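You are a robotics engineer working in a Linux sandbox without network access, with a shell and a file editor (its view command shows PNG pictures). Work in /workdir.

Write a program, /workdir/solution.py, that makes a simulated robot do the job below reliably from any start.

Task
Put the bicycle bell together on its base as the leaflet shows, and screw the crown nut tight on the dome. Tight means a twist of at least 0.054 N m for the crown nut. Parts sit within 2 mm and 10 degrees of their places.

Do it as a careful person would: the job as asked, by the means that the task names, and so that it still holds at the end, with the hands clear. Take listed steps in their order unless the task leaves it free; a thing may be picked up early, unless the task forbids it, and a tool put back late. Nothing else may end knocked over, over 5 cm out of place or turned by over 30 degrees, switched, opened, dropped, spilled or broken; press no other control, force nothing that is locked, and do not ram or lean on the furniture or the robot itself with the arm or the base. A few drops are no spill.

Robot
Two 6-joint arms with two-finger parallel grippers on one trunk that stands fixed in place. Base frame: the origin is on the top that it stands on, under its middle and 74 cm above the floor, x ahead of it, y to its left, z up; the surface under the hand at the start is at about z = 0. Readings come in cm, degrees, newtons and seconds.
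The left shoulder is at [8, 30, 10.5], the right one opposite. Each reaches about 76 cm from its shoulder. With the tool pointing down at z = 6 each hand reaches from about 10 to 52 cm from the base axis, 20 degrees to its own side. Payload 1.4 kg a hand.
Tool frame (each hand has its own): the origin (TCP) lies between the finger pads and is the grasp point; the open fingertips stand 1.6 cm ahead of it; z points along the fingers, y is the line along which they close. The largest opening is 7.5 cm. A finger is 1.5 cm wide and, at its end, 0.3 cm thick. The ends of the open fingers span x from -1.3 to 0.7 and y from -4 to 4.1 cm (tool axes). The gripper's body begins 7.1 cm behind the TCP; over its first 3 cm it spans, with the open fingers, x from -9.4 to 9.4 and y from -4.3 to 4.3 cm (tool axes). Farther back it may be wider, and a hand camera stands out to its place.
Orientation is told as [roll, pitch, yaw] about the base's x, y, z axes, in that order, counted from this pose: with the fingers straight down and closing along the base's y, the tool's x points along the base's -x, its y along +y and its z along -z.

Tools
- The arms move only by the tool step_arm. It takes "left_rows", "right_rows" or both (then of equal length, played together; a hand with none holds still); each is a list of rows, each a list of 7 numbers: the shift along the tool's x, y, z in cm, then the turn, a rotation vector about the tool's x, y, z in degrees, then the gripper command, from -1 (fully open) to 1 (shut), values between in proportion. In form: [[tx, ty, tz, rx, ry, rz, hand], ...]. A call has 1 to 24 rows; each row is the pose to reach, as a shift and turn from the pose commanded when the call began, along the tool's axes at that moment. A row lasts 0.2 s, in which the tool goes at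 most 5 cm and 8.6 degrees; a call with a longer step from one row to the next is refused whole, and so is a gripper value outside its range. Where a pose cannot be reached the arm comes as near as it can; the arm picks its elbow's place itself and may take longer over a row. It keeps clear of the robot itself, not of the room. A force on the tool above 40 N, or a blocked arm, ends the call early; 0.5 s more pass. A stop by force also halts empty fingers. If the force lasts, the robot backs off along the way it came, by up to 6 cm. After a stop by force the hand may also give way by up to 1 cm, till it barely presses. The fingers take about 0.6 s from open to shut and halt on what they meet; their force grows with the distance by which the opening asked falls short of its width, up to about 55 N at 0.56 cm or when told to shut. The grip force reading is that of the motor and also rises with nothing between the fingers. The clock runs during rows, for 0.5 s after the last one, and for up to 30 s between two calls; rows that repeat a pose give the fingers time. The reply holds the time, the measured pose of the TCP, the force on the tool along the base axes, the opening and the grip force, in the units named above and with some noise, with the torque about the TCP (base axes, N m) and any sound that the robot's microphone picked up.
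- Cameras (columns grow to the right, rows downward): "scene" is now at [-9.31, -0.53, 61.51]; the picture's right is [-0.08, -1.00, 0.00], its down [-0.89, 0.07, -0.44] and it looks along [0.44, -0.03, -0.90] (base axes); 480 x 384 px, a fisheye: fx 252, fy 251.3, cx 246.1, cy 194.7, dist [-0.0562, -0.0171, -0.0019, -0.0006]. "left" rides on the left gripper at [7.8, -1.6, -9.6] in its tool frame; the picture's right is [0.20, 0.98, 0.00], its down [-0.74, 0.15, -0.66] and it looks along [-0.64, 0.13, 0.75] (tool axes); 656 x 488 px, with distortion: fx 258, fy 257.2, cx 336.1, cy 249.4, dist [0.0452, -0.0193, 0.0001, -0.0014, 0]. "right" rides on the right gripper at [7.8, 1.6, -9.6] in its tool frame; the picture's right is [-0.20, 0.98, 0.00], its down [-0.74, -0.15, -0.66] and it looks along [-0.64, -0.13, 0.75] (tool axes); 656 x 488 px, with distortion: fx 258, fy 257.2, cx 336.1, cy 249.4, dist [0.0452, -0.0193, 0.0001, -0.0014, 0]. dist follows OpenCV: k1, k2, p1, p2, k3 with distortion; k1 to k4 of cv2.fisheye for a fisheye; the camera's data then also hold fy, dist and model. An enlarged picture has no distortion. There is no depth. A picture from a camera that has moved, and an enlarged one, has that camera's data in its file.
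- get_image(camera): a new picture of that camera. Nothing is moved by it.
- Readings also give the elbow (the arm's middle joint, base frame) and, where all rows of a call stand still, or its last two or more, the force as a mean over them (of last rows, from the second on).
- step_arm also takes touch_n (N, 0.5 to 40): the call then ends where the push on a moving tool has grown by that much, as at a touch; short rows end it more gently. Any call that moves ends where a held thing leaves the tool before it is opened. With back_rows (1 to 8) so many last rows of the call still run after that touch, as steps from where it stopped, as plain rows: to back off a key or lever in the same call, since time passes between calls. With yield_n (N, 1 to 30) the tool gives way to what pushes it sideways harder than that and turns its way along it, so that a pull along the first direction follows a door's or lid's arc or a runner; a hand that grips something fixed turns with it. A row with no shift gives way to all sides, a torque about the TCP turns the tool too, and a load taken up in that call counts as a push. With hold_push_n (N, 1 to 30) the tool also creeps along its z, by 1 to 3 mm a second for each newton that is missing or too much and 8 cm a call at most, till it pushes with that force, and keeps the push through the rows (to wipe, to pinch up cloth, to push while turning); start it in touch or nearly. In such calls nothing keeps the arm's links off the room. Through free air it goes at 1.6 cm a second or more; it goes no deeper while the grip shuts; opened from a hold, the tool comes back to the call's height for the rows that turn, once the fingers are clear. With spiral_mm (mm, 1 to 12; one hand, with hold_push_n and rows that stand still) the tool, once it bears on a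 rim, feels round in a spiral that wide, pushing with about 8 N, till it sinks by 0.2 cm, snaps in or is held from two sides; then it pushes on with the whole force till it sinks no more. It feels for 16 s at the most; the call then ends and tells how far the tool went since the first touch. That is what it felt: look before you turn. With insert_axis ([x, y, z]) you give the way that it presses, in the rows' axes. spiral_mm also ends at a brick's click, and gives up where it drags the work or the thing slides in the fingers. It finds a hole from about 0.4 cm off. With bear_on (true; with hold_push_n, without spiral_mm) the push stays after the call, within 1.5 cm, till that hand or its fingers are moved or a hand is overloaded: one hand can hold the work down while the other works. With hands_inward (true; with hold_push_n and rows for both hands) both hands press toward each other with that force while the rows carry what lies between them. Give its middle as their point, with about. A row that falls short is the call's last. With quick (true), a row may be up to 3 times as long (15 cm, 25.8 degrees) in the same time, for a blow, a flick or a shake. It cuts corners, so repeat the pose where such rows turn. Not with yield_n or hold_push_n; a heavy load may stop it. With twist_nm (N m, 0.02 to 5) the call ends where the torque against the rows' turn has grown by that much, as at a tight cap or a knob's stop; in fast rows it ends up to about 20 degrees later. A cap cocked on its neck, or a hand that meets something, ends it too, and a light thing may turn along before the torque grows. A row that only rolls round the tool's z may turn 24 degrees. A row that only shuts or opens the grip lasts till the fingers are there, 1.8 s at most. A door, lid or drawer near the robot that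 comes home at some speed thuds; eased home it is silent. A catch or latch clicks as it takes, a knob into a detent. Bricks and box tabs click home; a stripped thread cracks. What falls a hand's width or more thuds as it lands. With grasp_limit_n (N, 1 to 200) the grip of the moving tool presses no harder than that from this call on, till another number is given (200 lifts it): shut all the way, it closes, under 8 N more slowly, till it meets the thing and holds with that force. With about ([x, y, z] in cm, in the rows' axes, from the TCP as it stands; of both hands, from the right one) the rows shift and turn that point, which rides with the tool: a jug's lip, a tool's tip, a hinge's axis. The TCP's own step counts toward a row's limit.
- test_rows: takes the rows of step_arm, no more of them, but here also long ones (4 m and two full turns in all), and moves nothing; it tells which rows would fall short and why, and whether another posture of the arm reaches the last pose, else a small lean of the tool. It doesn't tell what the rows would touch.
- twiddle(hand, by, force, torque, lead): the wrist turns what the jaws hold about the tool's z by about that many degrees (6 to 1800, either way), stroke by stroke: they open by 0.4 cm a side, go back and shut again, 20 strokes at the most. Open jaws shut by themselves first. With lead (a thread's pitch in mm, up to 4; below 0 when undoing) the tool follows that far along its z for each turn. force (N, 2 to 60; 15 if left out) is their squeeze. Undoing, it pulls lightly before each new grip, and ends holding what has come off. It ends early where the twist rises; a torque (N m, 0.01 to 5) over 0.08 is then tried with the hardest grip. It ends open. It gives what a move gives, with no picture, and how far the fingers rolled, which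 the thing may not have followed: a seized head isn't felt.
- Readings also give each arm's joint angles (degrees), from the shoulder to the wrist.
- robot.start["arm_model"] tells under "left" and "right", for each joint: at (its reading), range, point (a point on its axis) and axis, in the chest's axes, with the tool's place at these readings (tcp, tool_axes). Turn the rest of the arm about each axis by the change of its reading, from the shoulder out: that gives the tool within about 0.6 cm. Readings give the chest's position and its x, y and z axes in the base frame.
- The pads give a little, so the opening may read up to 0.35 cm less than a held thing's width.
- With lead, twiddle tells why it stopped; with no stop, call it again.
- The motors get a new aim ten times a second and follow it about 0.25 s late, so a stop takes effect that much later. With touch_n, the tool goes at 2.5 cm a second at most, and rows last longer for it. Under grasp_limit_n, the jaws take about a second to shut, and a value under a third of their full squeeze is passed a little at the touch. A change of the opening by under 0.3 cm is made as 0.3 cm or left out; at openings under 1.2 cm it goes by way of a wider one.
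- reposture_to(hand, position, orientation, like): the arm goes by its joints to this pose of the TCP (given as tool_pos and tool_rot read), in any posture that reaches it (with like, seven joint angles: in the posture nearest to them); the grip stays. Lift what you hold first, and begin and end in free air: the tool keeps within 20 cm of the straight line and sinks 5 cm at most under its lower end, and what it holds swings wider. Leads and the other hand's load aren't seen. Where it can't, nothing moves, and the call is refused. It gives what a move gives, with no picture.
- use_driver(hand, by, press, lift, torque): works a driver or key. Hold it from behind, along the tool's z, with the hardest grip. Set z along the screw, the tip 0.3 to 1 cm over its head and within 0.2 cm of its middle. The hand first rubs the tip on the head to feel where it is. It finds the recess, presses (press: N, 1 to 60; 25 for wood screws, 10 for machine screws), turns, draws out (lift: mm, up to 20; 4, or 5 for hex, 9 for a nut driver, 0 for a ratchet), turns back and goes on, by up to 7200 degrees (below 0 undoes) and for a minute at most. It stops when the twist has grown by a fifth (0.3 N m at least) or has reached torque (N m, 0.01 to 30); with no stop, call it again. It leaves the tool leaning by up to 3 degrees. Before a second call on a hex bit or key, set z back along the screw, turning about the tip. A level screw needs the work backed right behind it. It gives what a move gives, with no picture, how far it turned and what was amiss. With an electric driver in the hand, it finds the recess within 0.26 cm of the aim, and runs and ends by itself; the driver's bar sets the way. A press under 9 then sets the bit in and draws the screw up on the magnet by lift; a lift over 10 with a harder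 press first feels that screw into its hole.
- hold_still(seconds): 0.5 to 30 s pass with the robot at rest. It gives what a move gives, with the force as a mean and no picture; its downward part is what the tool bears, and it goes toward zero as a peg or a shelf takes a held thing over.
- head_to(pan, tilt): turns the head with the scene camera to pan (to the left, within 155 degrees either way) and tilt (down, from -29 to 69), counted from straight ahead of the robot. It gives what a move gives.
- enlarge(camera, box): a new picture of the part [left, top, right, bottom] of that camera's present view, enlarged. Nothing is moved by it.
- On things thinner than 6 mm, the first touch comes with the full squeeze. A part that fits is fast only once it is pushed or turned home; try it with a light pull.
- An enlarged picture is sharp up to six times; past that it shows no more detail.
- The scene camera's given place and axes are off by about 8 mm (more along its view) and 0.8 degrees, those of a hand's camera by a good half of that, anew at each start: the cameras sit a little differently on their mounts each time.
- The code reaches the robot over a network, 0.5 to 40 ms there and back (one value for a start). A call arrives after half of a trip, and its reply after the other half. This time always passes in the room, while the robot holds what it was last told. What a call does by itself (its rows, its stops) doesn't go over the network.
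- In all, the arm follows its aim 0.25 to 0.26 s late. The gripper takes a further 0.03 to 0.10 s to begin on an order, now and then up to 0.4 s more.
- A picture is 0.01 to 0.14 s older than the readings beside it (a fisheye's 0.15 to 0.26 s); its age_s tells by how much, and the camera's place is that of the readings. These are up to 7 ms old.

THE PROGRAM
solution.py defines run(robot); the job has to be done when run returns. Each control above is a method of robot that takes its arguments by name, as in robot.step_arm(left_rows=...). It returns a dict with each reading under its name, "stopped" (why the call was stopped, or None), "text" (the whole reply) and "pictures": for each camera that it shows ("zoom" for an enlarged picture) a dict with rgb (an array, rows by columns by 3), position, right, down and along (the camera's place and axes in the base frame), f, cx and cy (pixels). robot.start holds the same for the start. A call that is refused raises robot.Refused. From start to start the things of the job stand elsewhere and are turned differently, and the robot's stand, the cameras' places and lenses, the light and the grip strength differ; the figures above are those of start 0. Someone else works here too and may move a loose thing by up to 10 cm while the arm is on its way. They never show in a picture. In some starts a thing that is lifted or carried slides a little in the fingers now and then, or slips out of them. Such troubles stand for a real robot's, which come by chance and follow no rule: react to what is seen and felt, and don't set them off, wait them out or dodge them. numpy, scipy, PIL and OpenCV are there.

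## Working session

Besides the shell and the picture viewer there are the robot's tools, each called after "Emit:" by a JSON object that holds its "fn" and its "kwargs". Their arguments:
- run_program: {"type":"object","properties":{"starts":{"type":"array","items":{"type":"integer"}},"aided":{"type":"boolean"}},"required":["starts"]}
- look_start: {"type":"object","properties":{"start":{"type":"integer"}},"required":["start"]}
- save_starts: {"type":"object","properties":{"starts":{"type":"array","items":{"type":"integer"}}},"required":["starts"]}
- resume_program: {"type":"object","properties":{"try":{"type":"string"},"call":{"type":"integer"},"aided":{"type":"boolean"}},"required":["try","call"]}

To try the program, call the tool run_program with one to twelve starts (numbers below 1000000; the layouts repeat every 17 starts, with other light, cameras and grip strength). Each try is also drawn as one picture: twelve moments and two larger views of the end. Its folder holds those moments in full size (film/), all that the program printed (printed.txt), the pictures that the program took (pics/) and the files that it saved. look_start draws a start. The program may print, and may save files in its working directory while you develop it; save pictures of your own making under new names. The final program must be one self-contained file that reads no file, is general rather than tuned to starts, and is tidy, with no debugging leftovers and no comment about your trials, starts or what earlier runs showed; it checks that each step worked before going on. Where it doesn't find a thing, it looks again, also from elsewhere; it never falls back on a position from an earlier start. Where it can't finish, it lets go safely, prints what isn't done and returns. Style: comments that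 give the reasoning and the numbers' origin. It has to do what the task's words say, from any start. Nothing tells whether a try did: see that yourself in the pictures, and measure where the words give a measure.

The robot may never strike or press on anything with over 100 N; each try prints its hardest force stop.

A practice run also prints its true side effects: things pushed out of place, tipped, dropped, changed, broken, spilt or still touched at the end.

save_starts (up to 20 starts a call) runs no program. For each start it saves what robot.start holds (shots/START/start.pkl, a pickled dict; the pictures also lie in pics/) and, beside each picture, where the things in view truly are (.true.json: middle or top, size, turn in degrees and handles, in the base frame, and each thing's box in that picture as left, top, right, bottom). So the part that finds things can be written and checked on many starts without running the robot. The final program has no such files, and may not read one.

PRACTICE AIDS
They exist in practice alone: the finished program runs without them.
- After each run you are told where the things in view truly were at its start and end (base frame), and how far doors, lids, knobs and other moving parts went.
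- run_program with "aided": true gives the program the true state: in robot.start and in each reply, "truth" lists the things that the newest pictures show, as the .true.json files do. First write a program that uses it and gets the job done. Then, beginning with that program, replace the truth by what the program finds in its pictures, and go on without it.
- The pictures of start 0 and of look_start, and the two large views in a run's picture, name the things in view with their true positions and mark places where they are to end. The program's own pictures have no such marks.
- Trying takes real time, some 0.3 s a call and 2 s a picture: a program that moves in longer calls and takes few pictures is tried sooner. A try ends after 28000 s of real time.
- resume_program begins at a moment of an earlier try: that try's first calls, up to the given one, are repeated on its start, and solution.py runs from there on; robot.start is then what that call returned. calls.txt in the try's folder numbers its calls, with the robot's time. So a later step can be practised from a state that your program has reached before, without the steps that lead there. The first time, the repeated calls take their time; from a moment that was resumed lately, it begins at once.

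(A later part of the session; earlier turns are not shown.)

```bash
cd /workdir && ls && wc -l src/* dev/* && cat src/10_geom.py src/20_shapes.py
```

```text
__pycache__
dev
mont.py
pics
runs
shots
solution.py
src
start0
   194 src/10_geom.py
   113 src/20_shapes.py
    51 src/25_parts.py
   242 src/30_vision.py
   192 src/40_arm.py
    95 src/50_room.py
    85 src/55_plan.py
   154 src/60_job.py
    15 dev/a4.py
   490 dev/a7.pkl
    13 dev/a7.py
    37 dev/a7b.py
    25 dev/a7c.py
     3 dev/a7d.py
    60 dev/base2.pkl
     2 dev/baseT.pkl
     3 dev/build.sh
    34 dev/c_base.py
    13 dev/c_base2.py
    21 dev/c_dome.py
    36 dev/c_finger.py
    43 dev/c_finger2.py
    29 dev/c_more.py
    54 dev/c_parts.py
    12 dev/c_pegs.py
   114 dev/calib.py
    45 dev/calib2.py
    19 dev/e1.py
    35 dev/e2.py
    31 dev/e3.py
    18 dev/e4.py
    24 dev/e5.py
    12 dev/env.py
     3 dev/finger.pkl
     6 dev/finger2.pkl
    29 dev/kin.py
    51 dev/lib0.py
   196 dev/old_vision.py
    15 dev/t1.py
    16 dev/t1b.py
    21 dev/t2.py
    19 dev/tools.py
    28 dev/x0.py
    28 dev/x1.py
    21 dev/x2.py
    17 dev/x3.py
    46 dev/x4.py
    20 dev/x5.py
  2830 total
from itertools import product

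import cv2
import numpy as np
from scipy.spatial import cKDTree
from scipy.spatial.transform import Rotation

# ----------------------------------------------------------------------------------------------
# Poses. Lengths are in cm and angles in degrees; a pose is a 4 x 4 matrix.
# ----------------------------------------------------------------------------------------------

UP = np.array([0.0, 0.0, 1.0])
FINGERS_DOWN = np.diag([-1.0, 1.0, -1.0])  # the tool's axes at roll = pitch = yaw = 0
inv = np.linalg.inv
norm = np.linalg.norm


def unit(v):
    return v / np.maximum(norm(v, axis=-1, keepdims=True), 1e-12)


def rotmat(vector):
    return cv2.Rodrigues(np.radians(np.array(vector, float)))[0]


def rotvec(matrix):
    return Rotation.from_matrix(matrix[:3, :3]).as_rotvec(degrees=True)


def pose(place=(0, 0, 0), turn=(0, 0, 0)):
    """A pose from a place and either a rotation vector or a rotation matrix."""
    T = np.eye(4)
    T[:3, :3] = turn if np.ndim(turn) == 2 else rotmat(turn)
    T[:3, 3] = place
    return T


def level(x, y, z, yaw=0.0):
    return pose((x, y, z), (0, 0, yaw))


def apply(T, points):
    return np.asarray(points, float) @ T[:3, :3].T + T[:3, 3]


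def shifted(T, shift):
    return pose(shift) @ T


def offset(A, B):
    """The shift and turn that take pose A to pose B, in A's axes."""
    D = inv(A) @ B
    return np.r_[D[:3, 3], rotvec(D)]


def yaw_of(T):
    return np.degrees(np.arctan2(T[..., 1, 0] - T[..., 0, 1], T[..., 0, 0] + T[..., 1, 1]))


def bearing(vector):
    return np.degrees(np.arctan2(vector[1], vector[0]))


def tilt_of(T):
    return np.degrees(np.arccos(np.clip(T[2, 2], -1, 1)))


def wrap(angle, period=360.0):
    return (angle + period / 2) % period - period / 2


def hand_pose(place, yaw=0.0, pitch=0.0, roll=0.0):
    """A pose of the tool; at pitch below 0 the fingers point away from the camera's side."""
    return pose(place, Rotation.from_euler("xyz", (roll, pitch, yaw), degrees=True).as_matrix() @ FINGERS_DOWN)


def thinned(points, spacing):
    """One point from each cube of that size: the highest."""
    points = points[np.argsort(-points[:, 2])]
    cubes = np.floor(points / spacing).astype(np.int64) @ np.array([1, 1 << 20, 1 << 40])
    return points[np.unique(cubes, return_index=True)[1]]


# ----------------------------------------------------------------------------------------------
# Solids: meshes that know which of their edges show in a picture.
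# ----------------------------------------------------------------------------------------------

class Solid:
    """Triangles, which hide what lies behind them, and edges with the normals of their two faces."""

    FIELDS = ("triangles", "ends", "normals", "sharp")

    def __init__(self, triangles, ends, normals, sharp):
        self.triangles, self.ends, self.normals, self.sharp = triangles, ends, normals, sharp

    def __add__(self, other):
        return Solid(*(np.concatenate([getattr(self, k), getattr(other, k)]) for k in self.FIELDS))

    def at(self, T):
        return Solid(apply(T, self.triangles), apply(T, self.ends), self.normals @ T[:3, :3].T, self.sharp)

    def middle(self):
        return (self.triangles.min((0, 1)) + self.triangles.max((0, 1))) / 2

    def size(self):
        return np.ptp(self.triangles, axis=(0, 1)).max()

    def dots(self, spacing):
        """Points all over the surface, about that far apart."""
        sides = norm(self.triangles - np.roll(self.triangles, 1, 1), axis=2).max(1)
        splits, dots = np.ceil(sides / spacing + 1e-6).astype(int), []
        for n in np.unique(splits):
            shares = np.array([(i, j, n - i - j) for i in range(n + 1) for j in range(n + 1 - i)]) / n
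            dots.append((shares @ self.triangles[splits == n]).reshape(-1, 3))
        return thinned(np.concatenate(dots), spacing)

    def mute(self):
        """The same solid as a mere screen, whose own edges aren't looked for."""
        return Solid(self.triangles, self.ends[:0], self.normals[:0], self.sharp[:0])


def loft(rings, hollow=False, crease=33.0):
    """A skin over rings of points (anticlockwise, from the bottom up); capped unless it closes on itself.

    Faces that meet at more than `crease` degrees make a sharp edge; other edges show only as outline.
    """
    rings = np.array(rings, float)
    if hollow:
        rings = np.concatenate([rings, rings[:1]])
    else:
        middles = np.broadcast_to(rings.mean(1, keepdims=True), rings.shape)
        rings = np.concatenate([middles[:1], rings, middles[-1:]])
    beside = np.roll(rings, -1, 1)
    a, b, c, d = rings[:-1], beside[:-1], beside[1:], rings[1:]
    faces = unit(np.cross(c - a, d - b))
    triangles = np.concatenate([np.stack(t, 2).reshape(-1, 3, 3) for t in ((a, b, c), (a, c, d))])
    ends = np.concatenate([np.stack(e, 2).reshape(-1, 2, 3) for e in ((a, b), (a, d))])
    normals = np.concatenate([np.stack([faces, np.roll(faces, 1, k)], 2).reshape(-1, 2, 3) for k in (0, 1)])
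    bend = (normals[:, 0] * normals[:, 1]).sum(1)
    keep = (norm(ends[:, 0] - ends[:, 1], axis=1) > 1e-6) & (bend < 1 - 1e-9)
    return Solid(triangles, ends[keep], normals[keep], bend[keep] < np.cos(np.radians(crease)))


def circle(radius, centre=(0, 0), n=24, span=None):
    t = np.radians(np.linspace(*span, n) if span else np.arange(n) * 360.0 / n)
    return np.c_[np.cos(t), np.sin(t)] * radius + centre


def at_height(outline, z):
    return np.c_[outline, np.full(len(outline), z)]


def prism(outline, bottom, top):
    return loft([at_height(outline, bottom), at_height(outline, top)])


def lathe(profile, centre=(0, 0), n=24, **how):
    """A turned solid; the profile lists (radius, height)."""
    return loft([at_height(circle(r, centre, n), z) for r, z in profile], **how)


def pin(centre, radius, bottom, top, chamfer):
    return lathe([(radius, bottom), (radius, top - chamfer), (radius - chamfer, top)], centre, 20)


def capsule(start, end, radius):
    """The outline of a bar with round ends whose centres lie on the x axis."""
    return np.r_[circle(radius, (end, 0), 11, (-90, 90)), circle(radius, (start, 0), 11, (90, 270))]


def rounded_box(low, high, radius):
    rings = []
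    for slope in (-90, -60, -30, -0.01, 0.01, 30, 60, 90):
        r = max(radius * np.cos(np.radians(slope)), 1e-3)
        z = (high[2] - radius if slope > 0 else low[2] + radius) + radius * np.sin(np.radians(slope))
        x0, y0, x1, y1 = low[0] + radius, low[1] + radius, high[0] - radius, high[1] - radius
        corners = enumerate([(x1, y1), (x0, y1), (x0, y0), (x1, y0)])
        rings.append(at_height(np.concatenate([circle(r, c, 4, (90 * k, 90 * k + 90)) for k, c in corners]), z))
    return loft(rings, crease=60.0)


def marking(outline, z, side=1.0):
    """A closed line on a level face, such as a hole's rim; side -1 puts it on an underside."""
    points = at_height(outline, z)
    normals = np.broadcast_to(UP * side, (len(points), 2, 3))
    ends = np.stack([points, np.roll(points, -1, 0)], 1)
    return Solid(np.zeros((0, 3, 3)), ends, normals, np.ones(len(points), bool))


def cog(count, root, tip, foot, crest, phase=0.0, pitch=None):
    """The outline of `count` teeth, `foot` wide at the root radius and `crest` wide at the tip radius."""
    tooth = np.array([(root, -foot / 2), (tip, -crest / 2), (tip, crest / 2), (root, foot / 2)])
    angles = phase + (pitch or 360.0 / count) * np.arange(count)
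    return np.concatenate([tooth @ rotmat((0, 0, a))[:2, :2].T for a in angles])


# ----------------------------------------------------------------------------------------------
# The bell. Sizes were measured from close-ups of the parts. The base's frame has its origin where
# the post meets the cup's floor, x away from the lever's gap and z up; a part's frame has its origin
# on its underside.
# ----------------------------------------------------------------------------------------------

LEVER_PIN, GEAR_PIN, SPRING_PIN = np.array([(-1.3, 0.0), (0.3, -1.38), (1.3, 1.4)])
LEVER_HOOK = np.array([0.1, 1.0])  # the lever's own pin for the spring, from its hub
SPRING_EYE, LINK_EYE, RING_PIN, ROTOR_DECK = 1.266, 1.0565, 1.6, 1.3  # holes and pins from their part's middle
PIN_TOP, HOOK_TOP, SHOULDER, POST_TOP = 0.94, 0.75, 2.35, 3.2
BOARD_TOP, TABLE_TOP = -6.3, -7.2
BOARD_HALF = np.array([10.0, 16.5])
PEGS = [(-6.2, -8.5, 0.4, 0.8), (-6.2, -13.5, 0.4, 0.8), (-2.05, 8.5, 0.25, 0.8), (0.05, 8.5, 0.25, 0.8),
        (-1.0, 13.5, 0.35, 0.6), (6.9, 13.5, 0.35, 0.8), (5.1, 13.5, 0.3, 0.8), (4.3, 8.0, 0.25, 1.1),
        (6.9, 8.0, 0.25, 1.1), (-6.2, 11.0, 0.45, 1.1)]  # x, y, radius, height

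# Sections of a finger: z in the tool's axes, x of its slanting back, and how far its inner and outer
# faces lie outside half the opening. Its front is straight, at x = FRONT.
FINGER = np.array([(-7.1, -8.1, 0.4, 3.2), (-3.0, -4.65, 0.2, 1.53), (-1.1, -2.97, 0.074, 0.761),
                   (1.45, -0.76, 0.0, 0.318), (1.6, -0.44, 0.0, 0.263)])
FRONT, TIP = 0.57, 1.6


def base_solid():
    arc = (-148.0, 158.0)  # the rim leaves a gap for the lever
    section = ((2.575, -0.2), (2.575, 0.35), (2.7, 0.35), (2.7, -0.2))
    solid = loft(np.stack([at_height(circle(r, n=42, span=arc), z) for r, z in section], 1))
    solid += prism(np.r_[circle(2.575, n=42, span=arc), circle(2.7, n=8, span=(arc[1], arc[0] + 360))], -0.2, 0)
    solid += lathe([(0.25, 0), (0.25, SHOULDER)], n=20) + pin((0, 0), 0.195, SHOULDER, POST_TOP, 0.07)
    solid += pin(LEVER_PIN, 0.18, 0, PIN_TOP, 0.07) + pin(GEAR_PIN, 0.18, 0, PIN_TOP, 0.07)
    solid += lathe([(0.3, 0), (0.3, 0.255)], SPRING_PIN, 20) + pin(SPRING_PIN, 0.125, 0.255, HOOK_TOP, 0.055)
    solid += rounded_box((-3.8, -4.8, -6.17), (3.8, 4.8, -3.6), 0.2)
    for y in (-3.6, 3.6):
        solid += rounded_box((-1.4, y - 0.6, -4.0), (1.4, y + 0.6, -0.6), 0.2)
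    bar = lathe([(0.99, -5.6), (1.11, -5.48), (1.11, 5.48), (0.99, 5.6)], n=32)
    return solid + bar.at(pose((0, 0, -2.0), (90, 0, 0)))


def lever_solid():
    t = 0.256
    solid = prism(np.array([(-2.3, -0.404), (-0.1, -0.404), (-0.1, 0.404), (-2.3, 0.404)]), 0, t)
    solid += rounded_box((-3.1, -0.7, 0), (-2.19, 0.7, 1.0), 0.2) + lathe([(0.556, 0), (0.556, t + 0.001)])
    solid += lathe([(0.195, t), (0.397, t), (0.397, 0.563), (0.195, 0.563)], hollow=True)
    solid += prism(capsule(0, norm(LEVER_HOOK), 0.303), 0, t).at(level(0, 0, 0, bearing(LEVER_HOOK)))
    solid += pin(LEVER_HOOK, 0.125, t, HOOK_TOP, 0.055)
    return solid + prism(np.r_[[(0, 0)], cog(5, 1.58, 1.7, 0.15, 0.06, -57.3, 7.6)[1:-1]], 0, t)


def spring_solid():
    solid = lathe([(0.291, -0.827), (0.291, 0.827)], n=16).at(pose((0, 0, 0.3), (0, 90, 0)))
    for x in (-SPRING_EYE, SPRING_EYE):
        solid += lathe([(0.186, 0), (0.344, 0), (0.344, 0.087), (0.186, 0.087)], (x, 0), hollow=True)
    return solid


def gear_solid():
    wheel = prism(cog(26, 0.796, 0.91, 0.123, 0.058), 0.3, 0.6) + marking(circle(0.195), 0.6)
    return wheel + lathe([(0.42, 0), (0.42, 0.3)]).mute()


def link_solid():
    solid = prism(capsule(-LINK_EYE, LINK_EYE, 0.384), 0, 0.325)
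    for x in (-LINK_EYE, LINK_EYE):
        solid += marking(circle(0.198, (x, 0)), 0.325)
    return solid


def rotor_solid():
    solid = prism(capsule(-RING_PIN, RING_PIN, 0.554), 0.995, ROTOR_DECK) + marking(circle(0.267), ROTOR_DECK)
    for x in (-RING_PIN, RING_PIN):
        solid += pin((x, 0), 0.165, ROTOR_DECK, 1.896, 0.074)
    return solid + lathe([(0.5, 0), (0.5, 0.995)]).mute()


def ring_solid():
    profile = [(0.296, 0), (0.608, 0), (0.65, 0.042), (0.65, 0.315), (0.608, 0.357), (0.296, 0.357),
               (0.243, 0.304), (0.243, 0.053)]
    return lathe(profile, n=32, hollow=True)


def dome_solid():
    slope = np.radians(np.linspace(0, 86, 12))
    cap = zip(2.9 * np.cos(slope) ** 0.604, 0.88 + 1.257 * np.sin(slope) ** 1.03)
    return lathe([(2.9, 0), *cap], n=40) + marking(circle(0.221), 2.139)


def nut_solid():
    return lathe([(0.67, 0), (0.71, 0.04), (0.71, 0.937), (0.647, 1.0)], n=32)


def board_solid():
    """The board in the base's frame, with the pegs on which the kit's parts are laid out."""
    solid = prism(BOARD_HALF * np.array([(1, 1), (-1, 1), (-1, -1), (1, -1)]), TABLE_TOP, BOARD_TOP)
    for x, y, radius, top in PEGS:
        solid += lathe([(radius, BOARD_TOP), (radius, BOARD_TOP + top)], (x, y), 10).mute()
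    return solid


def fingers(width, reach=-3.0):
    """Both fingers in the tool's axes. Only edges that come nearer the tips than `reach` are known closely."""
    solids = []
    for side in (1, -1):
        rings = [(np.array([(FRONT, width / 2 + inner, z), (FRONT, width / 2 + outer, z), (back, width / 2 + outer, z),
                            (back, width / 2 + inner, z)]) * (1, side, 1))[::side] for z, back, inner, outer in FINGER]
        finger = loft(rings, crease=100.0)
        known = finger.ends[:, :, 2].max(1) > reach
        solids.append(Solid(finger.triangles, finger.ends[known], finger.normals[known], finger.sharp[known]))
    return solids[0] + solids[1]


BASE, BOARD = base_solid(), board_solid()
```

```bash
cd /workdir && cat src/00* src/25_parts.py src/30_vision.py
```

```text
class Part:
    """A part, and the ways to hold it and to put it in.

    spins: how many turns about its z leave it looking the same.
    holds: (point between the pads, yaw of the hand, width, rolls of the hand) in the part's frame.
    depths: how far the fingertips may pass that point, the best one first.
    holes: where its holes lie. rise: how far above its seat it meets the pins' tops.
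    drop: how far above its seat it is let go, so that the fingertips stay off what lies below.
    """

    def __init__(self, name, solid, spins, holds, depths, holes, rise, drop):
        self.name, self.solid, self.rise, self.drop = name, solid, rise, drop
        self.holes = at_height(np.array(holes, float), 0.0)
        self.spins = np.array([level(0, 0, 0, 360.0 * k / spins) for k in range(spins)])
        self.dots = solid.dots(0.1 if solid.size() < 5 else 0.25)
        self.grips, self.widths, self.flaws = [], [], []
        for rank, (point, yaw, width, rolls) in enumerate(holds):
            for roll, depth, pitch in product(rolls, depths, range(-180, 180, 5)):
                # The flat end of a finger has its middle 0.06 from the TCP.
                self.grips.append(hand_pose(point, yaw, pitch, roll) @ pose((-0.06, 0, depth - TIP)))
                self.widths.append(width)
                self.flaws.append(0.1 * rank + 0.02 * abs(roll) + 2.0 * (depths[0] - depth))
        self.grips, self.widths, self.flaws = np.array(self.grips), np.array(self.widths), np.array(self.flaws)

    def nearest_spin(self, T, like):
        """The pose that looks like T and is turned the least from `like`."""
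        options = T @ self.spins
        return options[np.einsum("nij,ij->n", options[:, :3, :3], like[:3, :3]).argmax()]


def kit():
    """The parts in the leaflet's order."""
    centre, rolls = [(0, 0)], (0, 6, -6, 11, -11)
    return [
        Part("thumb lever", lever_solid(), 1, [((-2.645, 0, 0.5), yaw, 1.4, [0]) for yaw in (0, 180)],
             (0.38, 0.2), centre, PIN_TOP, 0.08),
        Part("lever spring", spring_solid(), 2, [((x, 0, 0.3), 0, 0.58, rolls) for x in (0, 0.3, -0.3, 0.6, -0.6)],
             (0.18, 0.12), [(-SPRING_EYE, 0), (SPRING_EYE, 0)], HOOK_TOP - 0.255, 0.08),
        Part("double gear", gear_solid(), 26, [((0, 0, 0.45), 0, 1.8, [0])], (0.2, 0.12), centre, PIN_TOP, 0.12),
        Part("keeper link", link_solid(), 2,
             [((0, 0, 0.16), 90, 2.88, [0])] + [((x, 0, 0.16), 0, 0.77, [0]) for x in (0.9, -0.9)], (0.2, 0.12),
             [(-LINK_EYE, 0), (LINK_EYE, 0)], PIN_TOP - 0.6, 0.12),
        Part("rotor arm", rotor_solid(), 2, [((0, 0, 1.15), 0, 1.11, [0]), ((0, 0, 1.15), 90, 4.31, [0])],
             (0.3, 0.15), centre, POST_TOP, 0.2),
        *[Part(name, ring_solid(), 24, [((0, 0, 0.18), 0, 1.3, [0])], (0.22, 0.12), centre, 0.6, 0.15)
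          for name in ("first striker ring", "second striker ring")],
        Part("bell dome", dome_solid(), 24, [((0, 0, 0.55), 0, 5.8, [0])], (0.38, 0.25), centre, POST_TOP - SHOULDER, 0.1),
        Part("crown nut", nut_solid(), 24, [((0, 0, 0.55), 0, 1.42, [0])], (0.38, 0.25), centre, 0.77, 0.5),
    ]


# ----------------------------------------------------------------------------------------------
# Pictures, and fitting solids to the edges in them.
# ----------------------------------------------------------------------------------------------

def camera_pose(data):
    axes = np.stack([data["right"], data["down"], data["along"]], 1)
    return pose(data["position"], Rotation.from_matrix(axes).as_matrix())


def box_around(lens, camera, point, span):
    """The box in a camera's own, distorted view that covers `span` cm to each side of the point, or None."""
    seen = apply(inv(camera), point)
    if seen[2] < 0.3 * norm(seen):
        return None
    K = np.array([[lens["f"], 0, lens["cx"]], [0, lens.get("fy", lens["f"]), lens["cy"]], [0, 0, 1.0]])
    project = cv2.fisheye.projectPoints if lens.get("model") == "fisheye" else cv2.projectPoints
    middle = project(seen[None, None], np.zeros(3), np.zeros(3), K, np.array(lens["dist"], float))[0].ravel()
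    size = np.array(lens["rgb"].shape[1::-1])
    if (middle < 10).any() or (middle > size - 10).any():
        return None
    # Pictures are sharp up to six times, so a smaller box would show nothing more.
    half = np.clip(span * lens["f"] / seen[2] * size / size[1], size / 12, size / 2)
    middle = np.clip(middle, half, size - half)
    return [int(v) for v in np.r_[middle - half, middle + half]]


class Picture:
    """An enlarged picture, which has no distortion; `camera` is the best guess of its camera's pose."""

    def __init__(self, data, camera):
        self.rgb = np.asarray(data["rgb"], np.float32)
        self.height, self.width = self.rgb.shape[:2]
        self.f = np.array([data["f"], data.get("fy", data["f"])], float)
        self.centre = np.array([data["cx"], data["cy"]], float)
        self.camera = camera
        self.maps = {}

    def pixels(self, points):
        return self.project(apply(inv(self.camera), points))

    def ground(self, pixels, height):
        """Where the pixels' rays meet the level plane at that height."""
        rays = self.rays(pixels) @ self.camera[:3, :3].T
        return self.camera[:3, 3] + rays * (height - self.camera[2, 3]) / np.minimum(rays[..., 2:], -1e-3)

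    def project(self, points):
        return points[..., :2] / np.maximum(points[..., 2:], 1e-3) * self.f + self.centre

    def rays(self, pixels):
        flat = (np.asarray(pixels, float) - self.centre) / self.f
        return np.concatenate([flat, np.ones_like(flat[..., :1])], -1)

    def inside(self, pixels, margin=0):
        return ((pixels >= margin) & (pixels <= np.array([self.width, self.height]) - 1 - margin)).all(-1)

    def read(self, pixels, image=None):
        grid = pixels.reshape(len(pixels), -1, 2).astype(np.float32)
        image = self.rgb if image is None else image
        values = cv2.remap(image, grid, None, cv2.INTER_LINEAR, borderMode=cv2.BORDER_REPLICATE)
        return values.reshape(pixels.shape[:-1] + image.shape[2:])


def hidden(points, triangles, slack=0.03):
    """Which points lie behind one of the triangles, as seen from the origin."""
    normal = np.cross(triangles[:, 1] - triangles[:, 0], triangles[:, 2] - triangles[:, 0])
    reach = (normal * triangles[:, 0]).sum(1)
    facing = (reach < -1e-9) & (triangles[:, :, 2].min(1) > 0.1)
    triangles, normal, reach = triangles[facing], normal[facing], reach[facing]
    corners = (triangles[..., :2] / triangles[..., 2:]).astype(np.float32)
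    flat = (points[:, :2] / points[:, 2:]).astype(np.float32)
    low, high = corners.min(1), corners.max(1)
    u, v = flat[:, :1], flat[:, 1:]
    i, j = np.nonzero((u >= low[:, 0]) & (u <= high[:, 0]) & (v >= low[:, 1]) & (v <= high[:, 1]))
    a = corners[j] - flat[i, None]
    b = np.roll(a, -1, 1)
    within = (a[..., 0] * b[..., 1] - a[..., 1] * b[..., 0] <= 0).all(1)
    i, j = i[within], j[within]
    behind = ((points[i] * normal[j]).sum(1) - reach[j]) / norm(normal[j], axis=1) < -slack / 3
    behind &= (1 - reach[j] / np.minimum((points[i] * normal[j]).sum(1), -1e-12)) * points[i, 2] > slack
    result = np.zeros(len(points), bool)
    result[i[behind]] = True
    return result


def visible_edges(picture, solid, T, screens=None, count=400):
    """About `count` points on the edges that show: their edge, share along it, place, and normal in the picture."""
    view = inv(picture.camera)
    T = view @ T
    ends = apply(T, solid.ends)
    facing = np.einsum("ekj,ej->ek", solid.normals @ T[:3, :3].T, ends.mean(1)) < 0
    shows = np.where(solid.sharp, facing.any(1), facing[:, 0] != facing[:, 1]) & (ends[:, :, 2].min(1) > 1)
    pixels = picture.project(ends)
    shows &= (pixels.max(1) > 0).all(1) & (pixels.min(1) < (picture.width, picture.height)).all(1)
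    edges = np.nonzero(shows)[0]
    run = pixels[edges, 1] - pixels[edges, 0]
    length = norm(run, axis=1)
    total = np.cumsum(np.minimum(length, 2 * picture.width))
    if not len(edges) or total[-1] < 8:
        return np.zeros(0, int), np.zeros(0), np.zeros((0, 3)), np.zeros((0, 2))
    step = max(2.0, total[-1] / (1.5 * count))
    marks = np.arange(step / 2, total[-1], step)
    k = np.searchsorted(total, marks)
    share = 1 - (total[k] - marks) / np.diff(total, prepend=0)[k]
    edges = edges[k]
    points = solid.ends[edges, 0] * (1 - share[:, None]) + solid.ends[edges, 1] * share[:, None]
    seen = apply(T, points)
    triangles = apply(T, solid.triangles)
    if screens is not None:
        triangles = np.concatenate([triangles, apply(view, screens.triangles)])
    good = picture.inside(picture.project(seen), 3) & ~hidden(seen, triangles)
    across = unit(run[k][:, ::-1] * (1, -1))
    return edges[good], share[good], points[good], across[good]


def edge_candidates(picture, pixels, across, reach, blur):
    """For each pixel, the three clearest edges within `reach` along its normal: distances and weights."""
    pad = int(3 * blur + 2)
    steps = np.arange(-reach - pad, reach + pad + 1.0)
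    along = across[:, ::-1] * (1, -1)
    grid = (pixels[:, None, None] + steps[None, :, None, None] * across[:, None, None]
            + np.arange(-2.0, 2.1)[None, None, :, None] * along[:, None, None] * min(blur, 1.0))
    profile = picture.read(grid).mean(2)
    k = np.arange(-pad + 1, pad)
    bell = np.exp(-0.5 * (k / blur) ** 2)
    slope = cv2.filter2D(profile, -1, (k * bell / np.abs(k * bell).sum() * 2)[None].astype(np.float32))
    shade = cv2.filter2D(profile, -1, (bell / bell.sum())[None].astype(np.float32)).mean(2) + 25.0
    power = norm(slope, axis=2)
    left, middle, right = power[:, pad - 1:-pad - 1], power[:, pad:-pad], power[:, pad + 1:-pad + 1]
    contrast = np.where((middle > left) & (middle >= right), middle / shade[:, pad:-pad], 0)
    place = steps[pad:-pad] + 0.5 * (left - right) / np.minimum(left - 2 * middle + right, -1e-6)
    best = np.argsort(-contrast, 1)[:, :3]
    contrast, place = np.take_along_axis(contrast, best, 1), np.take_along_axis(place, best, 1)
    # Grain makes steps of up to about 4 % of the brightness; an edge of 25 % is as sure as any.
    weight = np.clip((contrast - 0.04) / 0.21, 0, 1) * np.minimum(1, 2.5 * contrast / np.maximum(contrast[:, :1], 1e-6))
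    return np.where(weight > 0, place, 1e3), weight


def match(distance, weight, moved, width):
    """Takes the likeliest candidate of each edge point; gives its distance and a weight that drops outliers."""
    gap = distance - moved[:, None]
    merit = weight / (1 + (gap / width) ** 2) ** 2
    best = merit.argmax(1)[:, None]
    return np.take_along_axis(gap, best, 1)[:, 0], np.take_along_axis(merit, best, 1)[:, 0]


def pixel_rates(picture, T, points, across):
    """How far each edge point moves along its normal per cm of shift and degree of turn in the solid's axes."""
    T = inv(picture.camera) @ T
    seen = apply(T, points)
    pull = across * picture.f / seen[:, 2:]
    pull = np.c_[pull, -(pull * seen[:, :2]).sum(1) / seen[:, 2]] @ T[:3, :3]
    return np.c_[pull, np.radians(np.cross(points, pull))]


class Fit:
    """A fitted pose, the share of the solid's visible edges that the picture bears out, and their number."""

    def __init__(self, T, support=0.0, count=0, covariance=None):
        self.T, self.support, self.count, self.covariance = T, support, count, covariance


def refine(pictures, solid, T, doubt, screens=None, prior=None, reaches=(10, 5, 3), count=400):
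    """Fits a pose to the pictures' edges. `doubt` says how far it may lie from `prior`, along and about its axes."""
    prior = T if prior is None else prior
    stiffness = np.diag(np.asarray(doubt, float) ** -2.0)
    for reach in reaches:
        views = []
        for picture in pictures:
            _, _, points, across = visible_edges(picture, solid, T, screens, count)
            if len(points) >= 12:
                pixels = picture.pixels(apply(T, points))
                found = edge_candidates(picture, pixels, across, reach, 1.0 if reach < 6 else 1.5)
                views.append((picture, points, across, pixels, *found))
        if not views:
            return Fit(T)
        for width in np.geomspace(reach * 0.6, max(reach * 0.25, 1.0), 6):
            H, pull, borne = stiffness.copy(), stiffness @ offset(T, prior), []
            for picture, points, across, pixels, distance, weight in views:
                moved = ((picture.pixels(apply(T, points)) - pixels) * across).sum(1)
                gap, merit = match(distance, weight, moved, width)
                J = pixel_rates(picture, T, points, across)
                # Neighbouring edge points err alike, so all of them count as some 60 measurements of 0.5 px.
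                W = merit * min(1.0, 60.0 / len(points)) / 0.5 ** 2
                H, pull = H + (J.T * W) @ J, pull + (J.T * W) @ gap
                borne.append(match(distance, np.sqrt(weight), moved, 2.0)[1])
            step = np.linalg.solve(H, pull)
            T = T @ pose(step[:3], step[3:])
    borne = np.concatenate(borne)
    return Fit(T, borne.mean(), len(borne), inv(H))


def edge_maps(picture, shrink):
    """For eight directions, how clearly an edge with that normal passes each pixel of the shrunken picture."""
    if shrink not in picture.maps:
        small = cv2.resize(picture.rgb, None, fx=1 / shrink, fy=1 / shrink, interpolation=cv2.INTER_AREA)
        tones = np.log(cv2.GaussianBlur(small, (0, 0), 0.7) + 25.0)
        du, dv = (cv2.Sobel(tones, -1, *d, scale=0.25) for d in ((1, 0), (0, 1)))
        power = (du * du + dv * dv).sum(2) + 1e-9
        clear = np.clip((np.sqrt(power) - 0.04) / 0.2, 0, 1)
        maps = []
        for angle in np.arange(8) * np.pi / 8:
            share = ((du * np.cos(angle) + dv * np.sin(angle)) ** 2).sum(2) / power
            response = (clear * share ** 4).astype(np.float32)
            # Less the surroundings' mean, so that a patch full of edges doesn't match everything.
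            maps.append(cv2.GaussianBlur(response, (0, 0), 0.8) - 0.7 * cv2.blur(response, (13, 13)))
        picture.maps[shrink] = maps
    return picture.maps[shrink]


def sweep(picture, solid, T, radius, screens=None, shrink=3, peaks=2):
    """Slides the solid's edges over the picture by up to `radius` pixels; gives the best scores and shifts."""
    _, _, points, across = visible_edges(picture, solid, T, screens, 200)
    if len(points) < 12:
        return []
    r = int(radius / shrink) + 1
    maps = [np.pad(m, r + 1) for m in edge_maps(picture, shrink)]
    cells = np.round((picture.pixels(apply(T, points)) + 0.5) / shrink - 0.5).astype(int) + 1
    bins = np.round(np.arctan2(across[:, 1], across[:, 0]) * 8 / np.pi).astype(int) % 8
    score = sum(maps[k][v:v + 2 * r + 1, u:u + 2 * r + 1] for (u, v), k in zip(cells, bins)) / len(points)
    v, u = np.nonzero(score >= cv2.dilate(score, np.ones((5, 5))))
    best = np.argsort(-score[v, u])[:peaks]
    return [(float(score[v[k], u[k]]), (np.array([u[k], v[k]]) - r) * float(shrink)) for k in best]


def search(pictures, solid, guesses, radius, doubt, screens=None, tries=4, on_ground=True):
    """Fits near each guess, which may be `radius` cm off: along the ground, or else across the first picture."""
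    picture, starts = pictures[0], []
    for T in guesses:
        middle = apply(T, solid.middle())
        seen = apply(inv(picture.camera), middle)
        scale = picture.f[0] / max(seen[2], 1.0)
        shrink = int(np.clip(scale * solid.size() / 60, 1, 4))
        for score, shift in sweep(picture, solid, T, radius * scale, screens, shrink):
            pixel = picture.project(seen) + shift
            place = picture.ground(pixel, middle[2]) if on_ground else apply(picture.camera, picture.rays(pixel) * seen[2])
            starts.append((score, shrink, shifted(T, place - middle)))
    starts.sort(key=lambda start: -start[0])
    fits = [refine(pictures, solid, T, doubt, screens, reaches=(4 * shrink, 2 + 2 * shrink, 4, 3), count=250)
            for _, shrink, T in starts[:tries]]
    return sorted(fits, key=lambda fit: -fit.support) or [Fit(guesses[0])]cat: 'src/00*': No such file or directory
```

```bash
cd /workdir && cat src/40_arm.py src/50_room.py
```

```text
# ----------------------------------------------------------------------------------------------
# The arms: their kinematics, what their readings get wrong, and their moves.
# ----------------------------------------------------------------------------------------------

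class Trouble(Exception):
    """A step didn't work out."""


class Chain:
    """An arm's joints as robot.start gives them. Its methods work on many poses at once."""

    def __init__(self, start, side):
        model, chest = start["arm_model"][side], pose(start["chest position"], np.transpose(start["chest axes"]))
        used = norm(model["axis"], axis=1) > 0.5
        self.rest, self.limits = np.array(model["at"])[used], np.array(model["range"])[used]
        self.points = apply(chest, np.array(model["point"])[used])
        self.axes = unit(np.array(model["axis"])[used] @ chest[:3, :3].T)
        self.tool = chest @ pose(model["tcp"], Rotation.from_matrix(np.transpose(model["tool_axes"])).as_matrix())
        self.crosses = np.cross(np.eye(3), self.axes[:, None])

    def forward(self, angles):
        """The tool's poses, and a point on each joint's axis and that axis."""
        turns = np.radians(np.atleast_2d(angles) - self.rest)[..., None, None]
        spins = np.eye(3) + np.sin(turns) * self.crosses + (1 - np.cos(turns)) * (self.crosses @ self.crosses)
        T, points, axes = np.tile(np.eye(4), (len(turns), 1, 1)), [], []
        for spin, point, axis in zip(spins.swapaxes(0, 1), self.points, self.axes):
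            points.append(T[:, :3, :3] @ point + T[:, :3, 3])
            axes.append(T[:, :3, :3] @ axis)
            T[:, :3, :3] = T[:, :3, :3] @ spin
            T[:, :3, 3] = points[-1] - T[:, :3, :3] @ point
        return T @ self.tool, np.stack(points, 1), np.stack(axes, 1)

    def inverse(self, poses):
        """Joint angles in the posture of the start, by Newton's method; NaN where there are none."""
        poses = np.reshape(poses, (-1, 4, 4))
        angles = np.tile(self.rest, (len(poses), 1))
        # The first and the last joint are nearly upright, so they start out from the bearing and the yaw.
        swing = np.degrees(np.arctan2(*(poses[:, :2, 3] - self.points[0, :2]).T[::-1]))
        angles[:, 0] += swing
        angles[:, -1] += wrap(swing - yaw_of(poses @ inv(self.tool)))
        busy = np.arange(len(poses))
        for _ in range(25):
            T, points, axes = self.forward(angles[busy])
            turn = Rotation.from_matrix(poses[busy, :3, :3] @ T[:, :3, :3].swapaxes(1, 2)).as_rotvec()
            miss = np.c_[poses[busy, :3, 3] - T[:, :3, 3], 10 * turn]
            J = np.concatenate([np.cross(axes, T[:, None, :3, 3] - points), 10 * axes], 2)
            step = np.linalg.solve(J @ J.swapaxes(1, 2) + 1e-3 * np.eye(6), J @ miss[..., None])[..., 0]
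            angles[busy] += np.degrees(step * 0.4 / np.maximum(np.abs(step).max(1, keepdims=True), 0.4))
            busy = busy[norm(miss, axis=1) > 1e-2]
            if not len(busy):
                break
        angles[busy] = np.nan
        return self.rest + wrap(angles - self.rest)

    def leeway(self, angles):
        """The degrees that the tightest joint has left."""
        return np.nan_to_num(np.minimum(angles - self.limits[:, 0], self.limits[:, 1] - angles).min(-1), nan=-99)


class Arm:
    """One arm. Poses given to it and told by it are true ones, unless they are called readings or aims.

    The readings' errors are learnt by a Kalman filter from every sight of the bell's base. Its state
    holds an offset for each joint, a shift and turn of the whole arm, one of the hand, and the play
    of the joints, which is forgotten as the arm moves. With their spreads as below, that tells the
    hand's place to about 0.5 mm and 0.15 degrees.
    """

    SPREAD = np.array([0.5, 0.5, 0.7, 3.0, 1.5, 2.0, 2.0, 1.5, 0.3, 0.8, 0.6, 2.0,
                       0.1, 0.1, 0.2, 0.4, 0.4, 0.4, 0.06, 0.06, 0.04, 0.15, 0.15, 0.15])
    PLAY = slice(18, 24)

    def __init__(self, robot, side):
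        self.robot, self.side, self.chain = robot, side, Chain(robot.start, side)
        self.state, self.covariance = np.zeros(24), np.diag(self.SPREAD ** 2)
        self.lens = robot.start["pictures"][side]
        self.angles = None
        self.read(robot.start)
        self.aim, self.opening = self.reading, 7.5
        self.mount = inv(self.reading) @ camera_pose(self.lens)

    def read(self, reply):
        turn = Rotation.from_euler("xyz", reply[self.side + "_tool_rot"], degrees=True).as_matrix()
        self.reading = pose(reply[self.side + "_tool_pos"], turn @ FINGERS_DOWN)
        self.width, self.force = reply[self.side + "_gripper_width"], np.array(reply[self.side + "_ft_force"])
        before, self.angles = self.angles, self.chain.inverse(self.reading)[0]
        if before is not None:
            kept = np.ones(24)
            kept[self.PLAY] = np.exp(-norm(self.angles - before) / 8.0)
            self.state *= kept
            self.covariance = self.covariance * np.outer(kept, kept) + np.diag(self.SPREAD ** 2 * (1 - kept ** 2))

    def ends(self, state):
        """The errors of the whole arm and of the hand, as poses."""
        shoulder = self.chain.points[0]
        return (pose(shoulder + state[6:9] + state[18:21], state[9:12]) @ pose(-shoulder),
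                pose(state[12:15], state[15:18] + state[21:24]))

    def poses_at(self, angles, state=None):
        state = self.state if state is None else state
        whole, hand = self.ends(state)
        return whole @ self.chain.forward(angles + state[:6])[0] @ hand

    def angles_for(self, poses):
        whole, hand = self.ends(self.state)
        return self.chain.inverse(inv(whole) @ np.array(poses) @ inv(hand)) - self.state[:6]

    @property
    def tool(self):
        return self.poses_at(self.angles)[0]

    def learn(self, bell, fit):
        """Takes in that the base, whose pose is `bell`, seemed to be at fit.T."""
        seen = inv(self.tool) @ fit.T
        for _ in range(2):
            def miss(state):
                return offset(bell, self.poses_at(self.angles, state)[0] @ seen)
            H = np.stack([miss(self.state + step) - miss(self.state) for step in np.eye(24) * 0.01], 1) / 0.01
            gain = self.covariance @ H.T @ inv(H @ self.covariance @ H.T + 2 * fit.covariance)
            self.state = self.state - gain @ miss(self.state)
            self.covariance = self.covariance - gain @ H @ self.covariance

    def look(self, point, span):
        """An enlarged picture around the point, or None if that is out of view."""
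        camera = self.tool @ self.mount
        box = box_around(self.lens, camera, point, span)
        if box is None:
            return None
        return Picture(self.robot.enlarge(camera=self.side, box=box)["pictures"]["zoom"], camera)

    def play(self, aims, opening=None, **options):
        """Sends the motors through the aims, one a row. Tells whether all rows were played."""
        self.opening = self.opening if opening is None else opening
        grip = float(np.clip(1 - self.opening / 3.75, -1, 1))
        for first in range(0, len(aims), 24):
            rows = [[*map(float, offset(self.aim, aim)), grip] for aim in aims[first:first + 24]]
            reply = self.robot.step_arm(**{self.side + "_rows": rows}, **options)
            self.read(reply)
            self.aim = aims[first + len(rows) - 1]
            if reply["stopped"] or "out of reach" in reply["text"]:
                self.aim = self.reading
                return False
        return True

    def follow(self, corners, pace=3.0, rest=1, **options):
        """Goes straight, in joint angles, from corner to corner, by about `pace` cm a row at the most."""
        aims, here = [], self.chain.inverse(self.aim)[0]
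        for corner in corners:
            fine = self.chain.forward(np.linspace(here, corner, 9))[0]
            steps = np.array([offset(a, b) for a, b in zip(fine, fine[1:])])
            # A row may go 5 cm and 8.6 degrees; 2 degrees count as 1 cm.
            rows = int(8 * max(norm(steps[:, :3], axis=1).max(), norm(steps[:, 3:], axis=1).max() / 2) / pace) + 1
            aims += list(self.chain.forward(np.linspace(here, corner, rows + 1)[1:])[0])
            here = corner
        return self.play(aims + aims[-1:] * rest, **options)

    def move(self, T, pace=2.0, **options):
        """A short move to a true pose, straight in the room."""
        aim = self.chain.forward(self.angles_for(T))[0][0]
        if np.isnan(aim).any():
            raise Trouble(f"the {self.side} hand can't reach {np.round(T[:3, 3], 1)}")
        return self.glide(aim, pace, **options)

    def glide(self, aim, pace=2.0, **options):
        way = offset(self.aim, aim)
        rows = int(max(norm(way[:3]), norm(way[3:]) / 2) / pace) + 1
        aims = [self.aim @ pose(way[:3] * k / rows, way[3:] * k / rows) for k in range(1, rows + 1)]
        return self.play(aims + [aim], **options)

    def nudge(self, shift, turn=(0, 0, 0), pivot=None, **options):
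        """Moves the aim by so much, along and about the room's axes, whatever the hand's lag behind it."""
        tool = self.tool
        pivot = tool[:3, 3] if pivot is None else pivot
        return self.glide(self.aim @ inv(tool) @ pose(pivot + shift, turn) @ pose(-pivot) @ tool, **options)

    def settle(self, T, point, tolerance=0.03, tries=6):
        """Corrects the aim until the tool's `point` is where pose T has it: friction leaves it about 1 mm off."""
        for attempt in range(tries):
            here = apply(self.tool, point)
            miss, turn = apply(T, point) - here, rotvec(T[:3, :3] @ self.tool[:3, :3].T)
            if norm(miss) < tolerance and norm(turn) < 0.6:
                return True
            self.nudge(miss * (1.0 if attempt == 0 else 0.7), turn * (norm(turn) > 0.4), here)
        return False

    def open_to(self, opening):
        self.play([self.aim] * 3, min(opening, 7.5))

    def grasp(self, force):
        self.play([self.aim] * 3, 0.0, grasp_limit_n=force)


# ----------------------------------------------------------------------------------------------
# What stands in the way, and how far a hand keeps from it.
# ----------------------------------------------------------------------------------------------

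# The gripper's body with its camera, in the tool's axes: the given size, and 1.2 cm more to the sides.
BODY_LOW, BODY_HIGH = np.array([-9.4, -5.5, -15.0]), np.array([10.0, 5.5, -7.1])
ARM_RADIUS = 5.0


def outside(*beyond):
    """The distance from a convex body, given how far a point lies beyond each of its faces."""
    beyond = np.stack(beyond)
    return np.sqrt((np.maximum(beyond, 0) ** 2).sum(0)) + np.minimum(beyond.max(0), 0)


def box_gap(points, low, high):
    return outside(*np.moveaxis(np.maximum(low - points, points - high), -1, 0))


def hand_gap(points, narrow, wide):
    """The distance of points, in the tool's axes, from a hand whose fingers move between two openings."""
    x, y, z = np.moveaxis(points, -1, 0)
    back, inner, outer = (np.interp(z, FINGER[:, 0], FINGER[:, k]) for k in (1, 2, 3))
    # The fingers' ends are said to reach x = 0.7; the factors allow for the slant of the back and outer faces.
    finger = outside(z - TIP, FINGER[0, 0] - z, x - 0.7, 0.75 * (back - x), narrow / 2 + inner - np.abs(y),
                     0.95 * (np.abs(y) - wide / 2 - outer))
    return np.minimum(finger, box_gap(points, BODY_LOW, BODY_HIGH))


def in_axes_of(poses, points):
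    return ((points - poses[:, None, :3, 3]) @ poses[:, :3, :3]).astype(np.float32)


class Room:
    """The things around the hands, each as a cloud of points."""

    def __init__(self):
        # The mast of the head stands on the origin and leans back; its foot is a disc of 5 cm radius.
        self.clouds = {"mast": lathe([(5.5, 0), (5.5, 1.5), (3.0, 1.5), (3.0, 30)]).dots(1.0)}
        self.board = None

    def floor(self, points):
        """The height of the board or the table under each point."""
        on_board = (np.abs(apply(inv(self.board), points)[..., :2]) < BOARD_HALF).all(-1)
        return np.where(on_board, BOARD_TOP - TABLE_TOP, 0.0)

    def cloud(self, without=None):
        return np.concatenate([points for name, points in self.clouds.items() if name != without])

    def headroom(self, tools, wide):
        """How far the hand's lowest corner is above the floor, for each pose."""
        ends = np.array([(x, y * side, z) for z, back, _, y in FINGER[-3:] for x in (back, FRONT) for side in (1, -1)])
        ends = ends + np.broadcast_to(wide, len(tools))[:, None, None] * np.sign(ends) * (0, 0.5, 0)
        body = np.broadcast_to(list(product(*zip(BODY_LOW, BODY_HIGH + UP))), (len(tools), 8, 3))
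        corners = np.concatenate([ends, body], 1) @ tools[:, :3, :3].swapaxes(1, 2) + tools[:, None, :3, 3]
        return (corners[..., 2] - self.floor(corners)).min(1)

    def gaps(self, tools, narrow, wide, without=None):
        """For poses that lie close together, how far the fingers keep from all things; the body keeps 0.5 cm more."""
        points, tips = self.cloud(without), tools[:, :3, 3] + TIP * tools[:, :3, 2]
        points = points[points[:, 2] > tips[:, 2].min() - 1.0]
        far = norm(points - tips.mean(0), axis=1)
        points = np.concatenate([points[far < 4.5], thinned(points[far < 24], 0.8)])
        narrow, wide = (np.broadcast_to(w, len(tools))[:, None].astype(np.float32) for w in (narrow, wide))
        gaps = []
        for k in range(0, len(tools), 100):
            seen = in_axes_of(tools[k:k + 100], points)
            gap = hand_gap(seen, narrow[k:k + 100], wide[k:k + 100]) - np.clip(-0.25 * (seen[..., 2] + 3), 0, 0.5)
            gaps.append(gap.min(1, initial=9.0))
        return np.concatenate(gaps)

    def arm_gaps(self, arm, angles):
        """How far the forearm and wrist keep from all things, for each set of joint angles."""
        joints = arm.chain.forward(angles)[1]
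        spots = np.concatenate([joints[:, 2:5], (joints[:, 2:3] + joints[:, 3:4]) / 2], 1)
        return cKDTree(thinned(self.cloud(), 1.5)).query(spots)[0].min(1) - ARM_RADIUS

    def path_gap(self, arm, corners, load=None):
        """The least distance of hand, load and arm from all things, along straight lines in joint angles."""
        angles = np.concatenate([np.linspace(a, b, int(np.abs(b - a).max() / 1.0) + 3)
                                 for a, b in zip(corners, corners[1:])])
        tools = arm.poses_at(angles)
        points = thinned(self.cloud(load and load[0].name), 0.5)
        seen = in_axes_of(tools, points[points[:, 2] > tools[:, 2, 3].min() - 6])
        gaps = np.minimum(hand_gap(seen, arm.width, max(arm.width, arm.opening)).min(1, initial=9.0),
                          np.minimum(self.headroom(tools, arm.width), self.arm_gaps(arm, angles)))
        if load:
            part, held = load
            gaps = np.minimum(gaps, box_gap(apply(inv(held), seen), part.dots.min(0), part.dots.max(0)).min(1, initial=9.0))
        # Where the path begins or ends close to something, it only has to come no closer.
        way = np.r_[0, np.cumsum(norm(np.diff(tools[:, :3, 3], axis=0), axis=1))]
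        wanted = np.minimum(1.2, np.minimum(gaps[0] - 0.15 + 0.2 * way, gaps[-1] - 0.15 + 0.2 * (way[-1] - way)))
        return (gaps - wanted).min()
```

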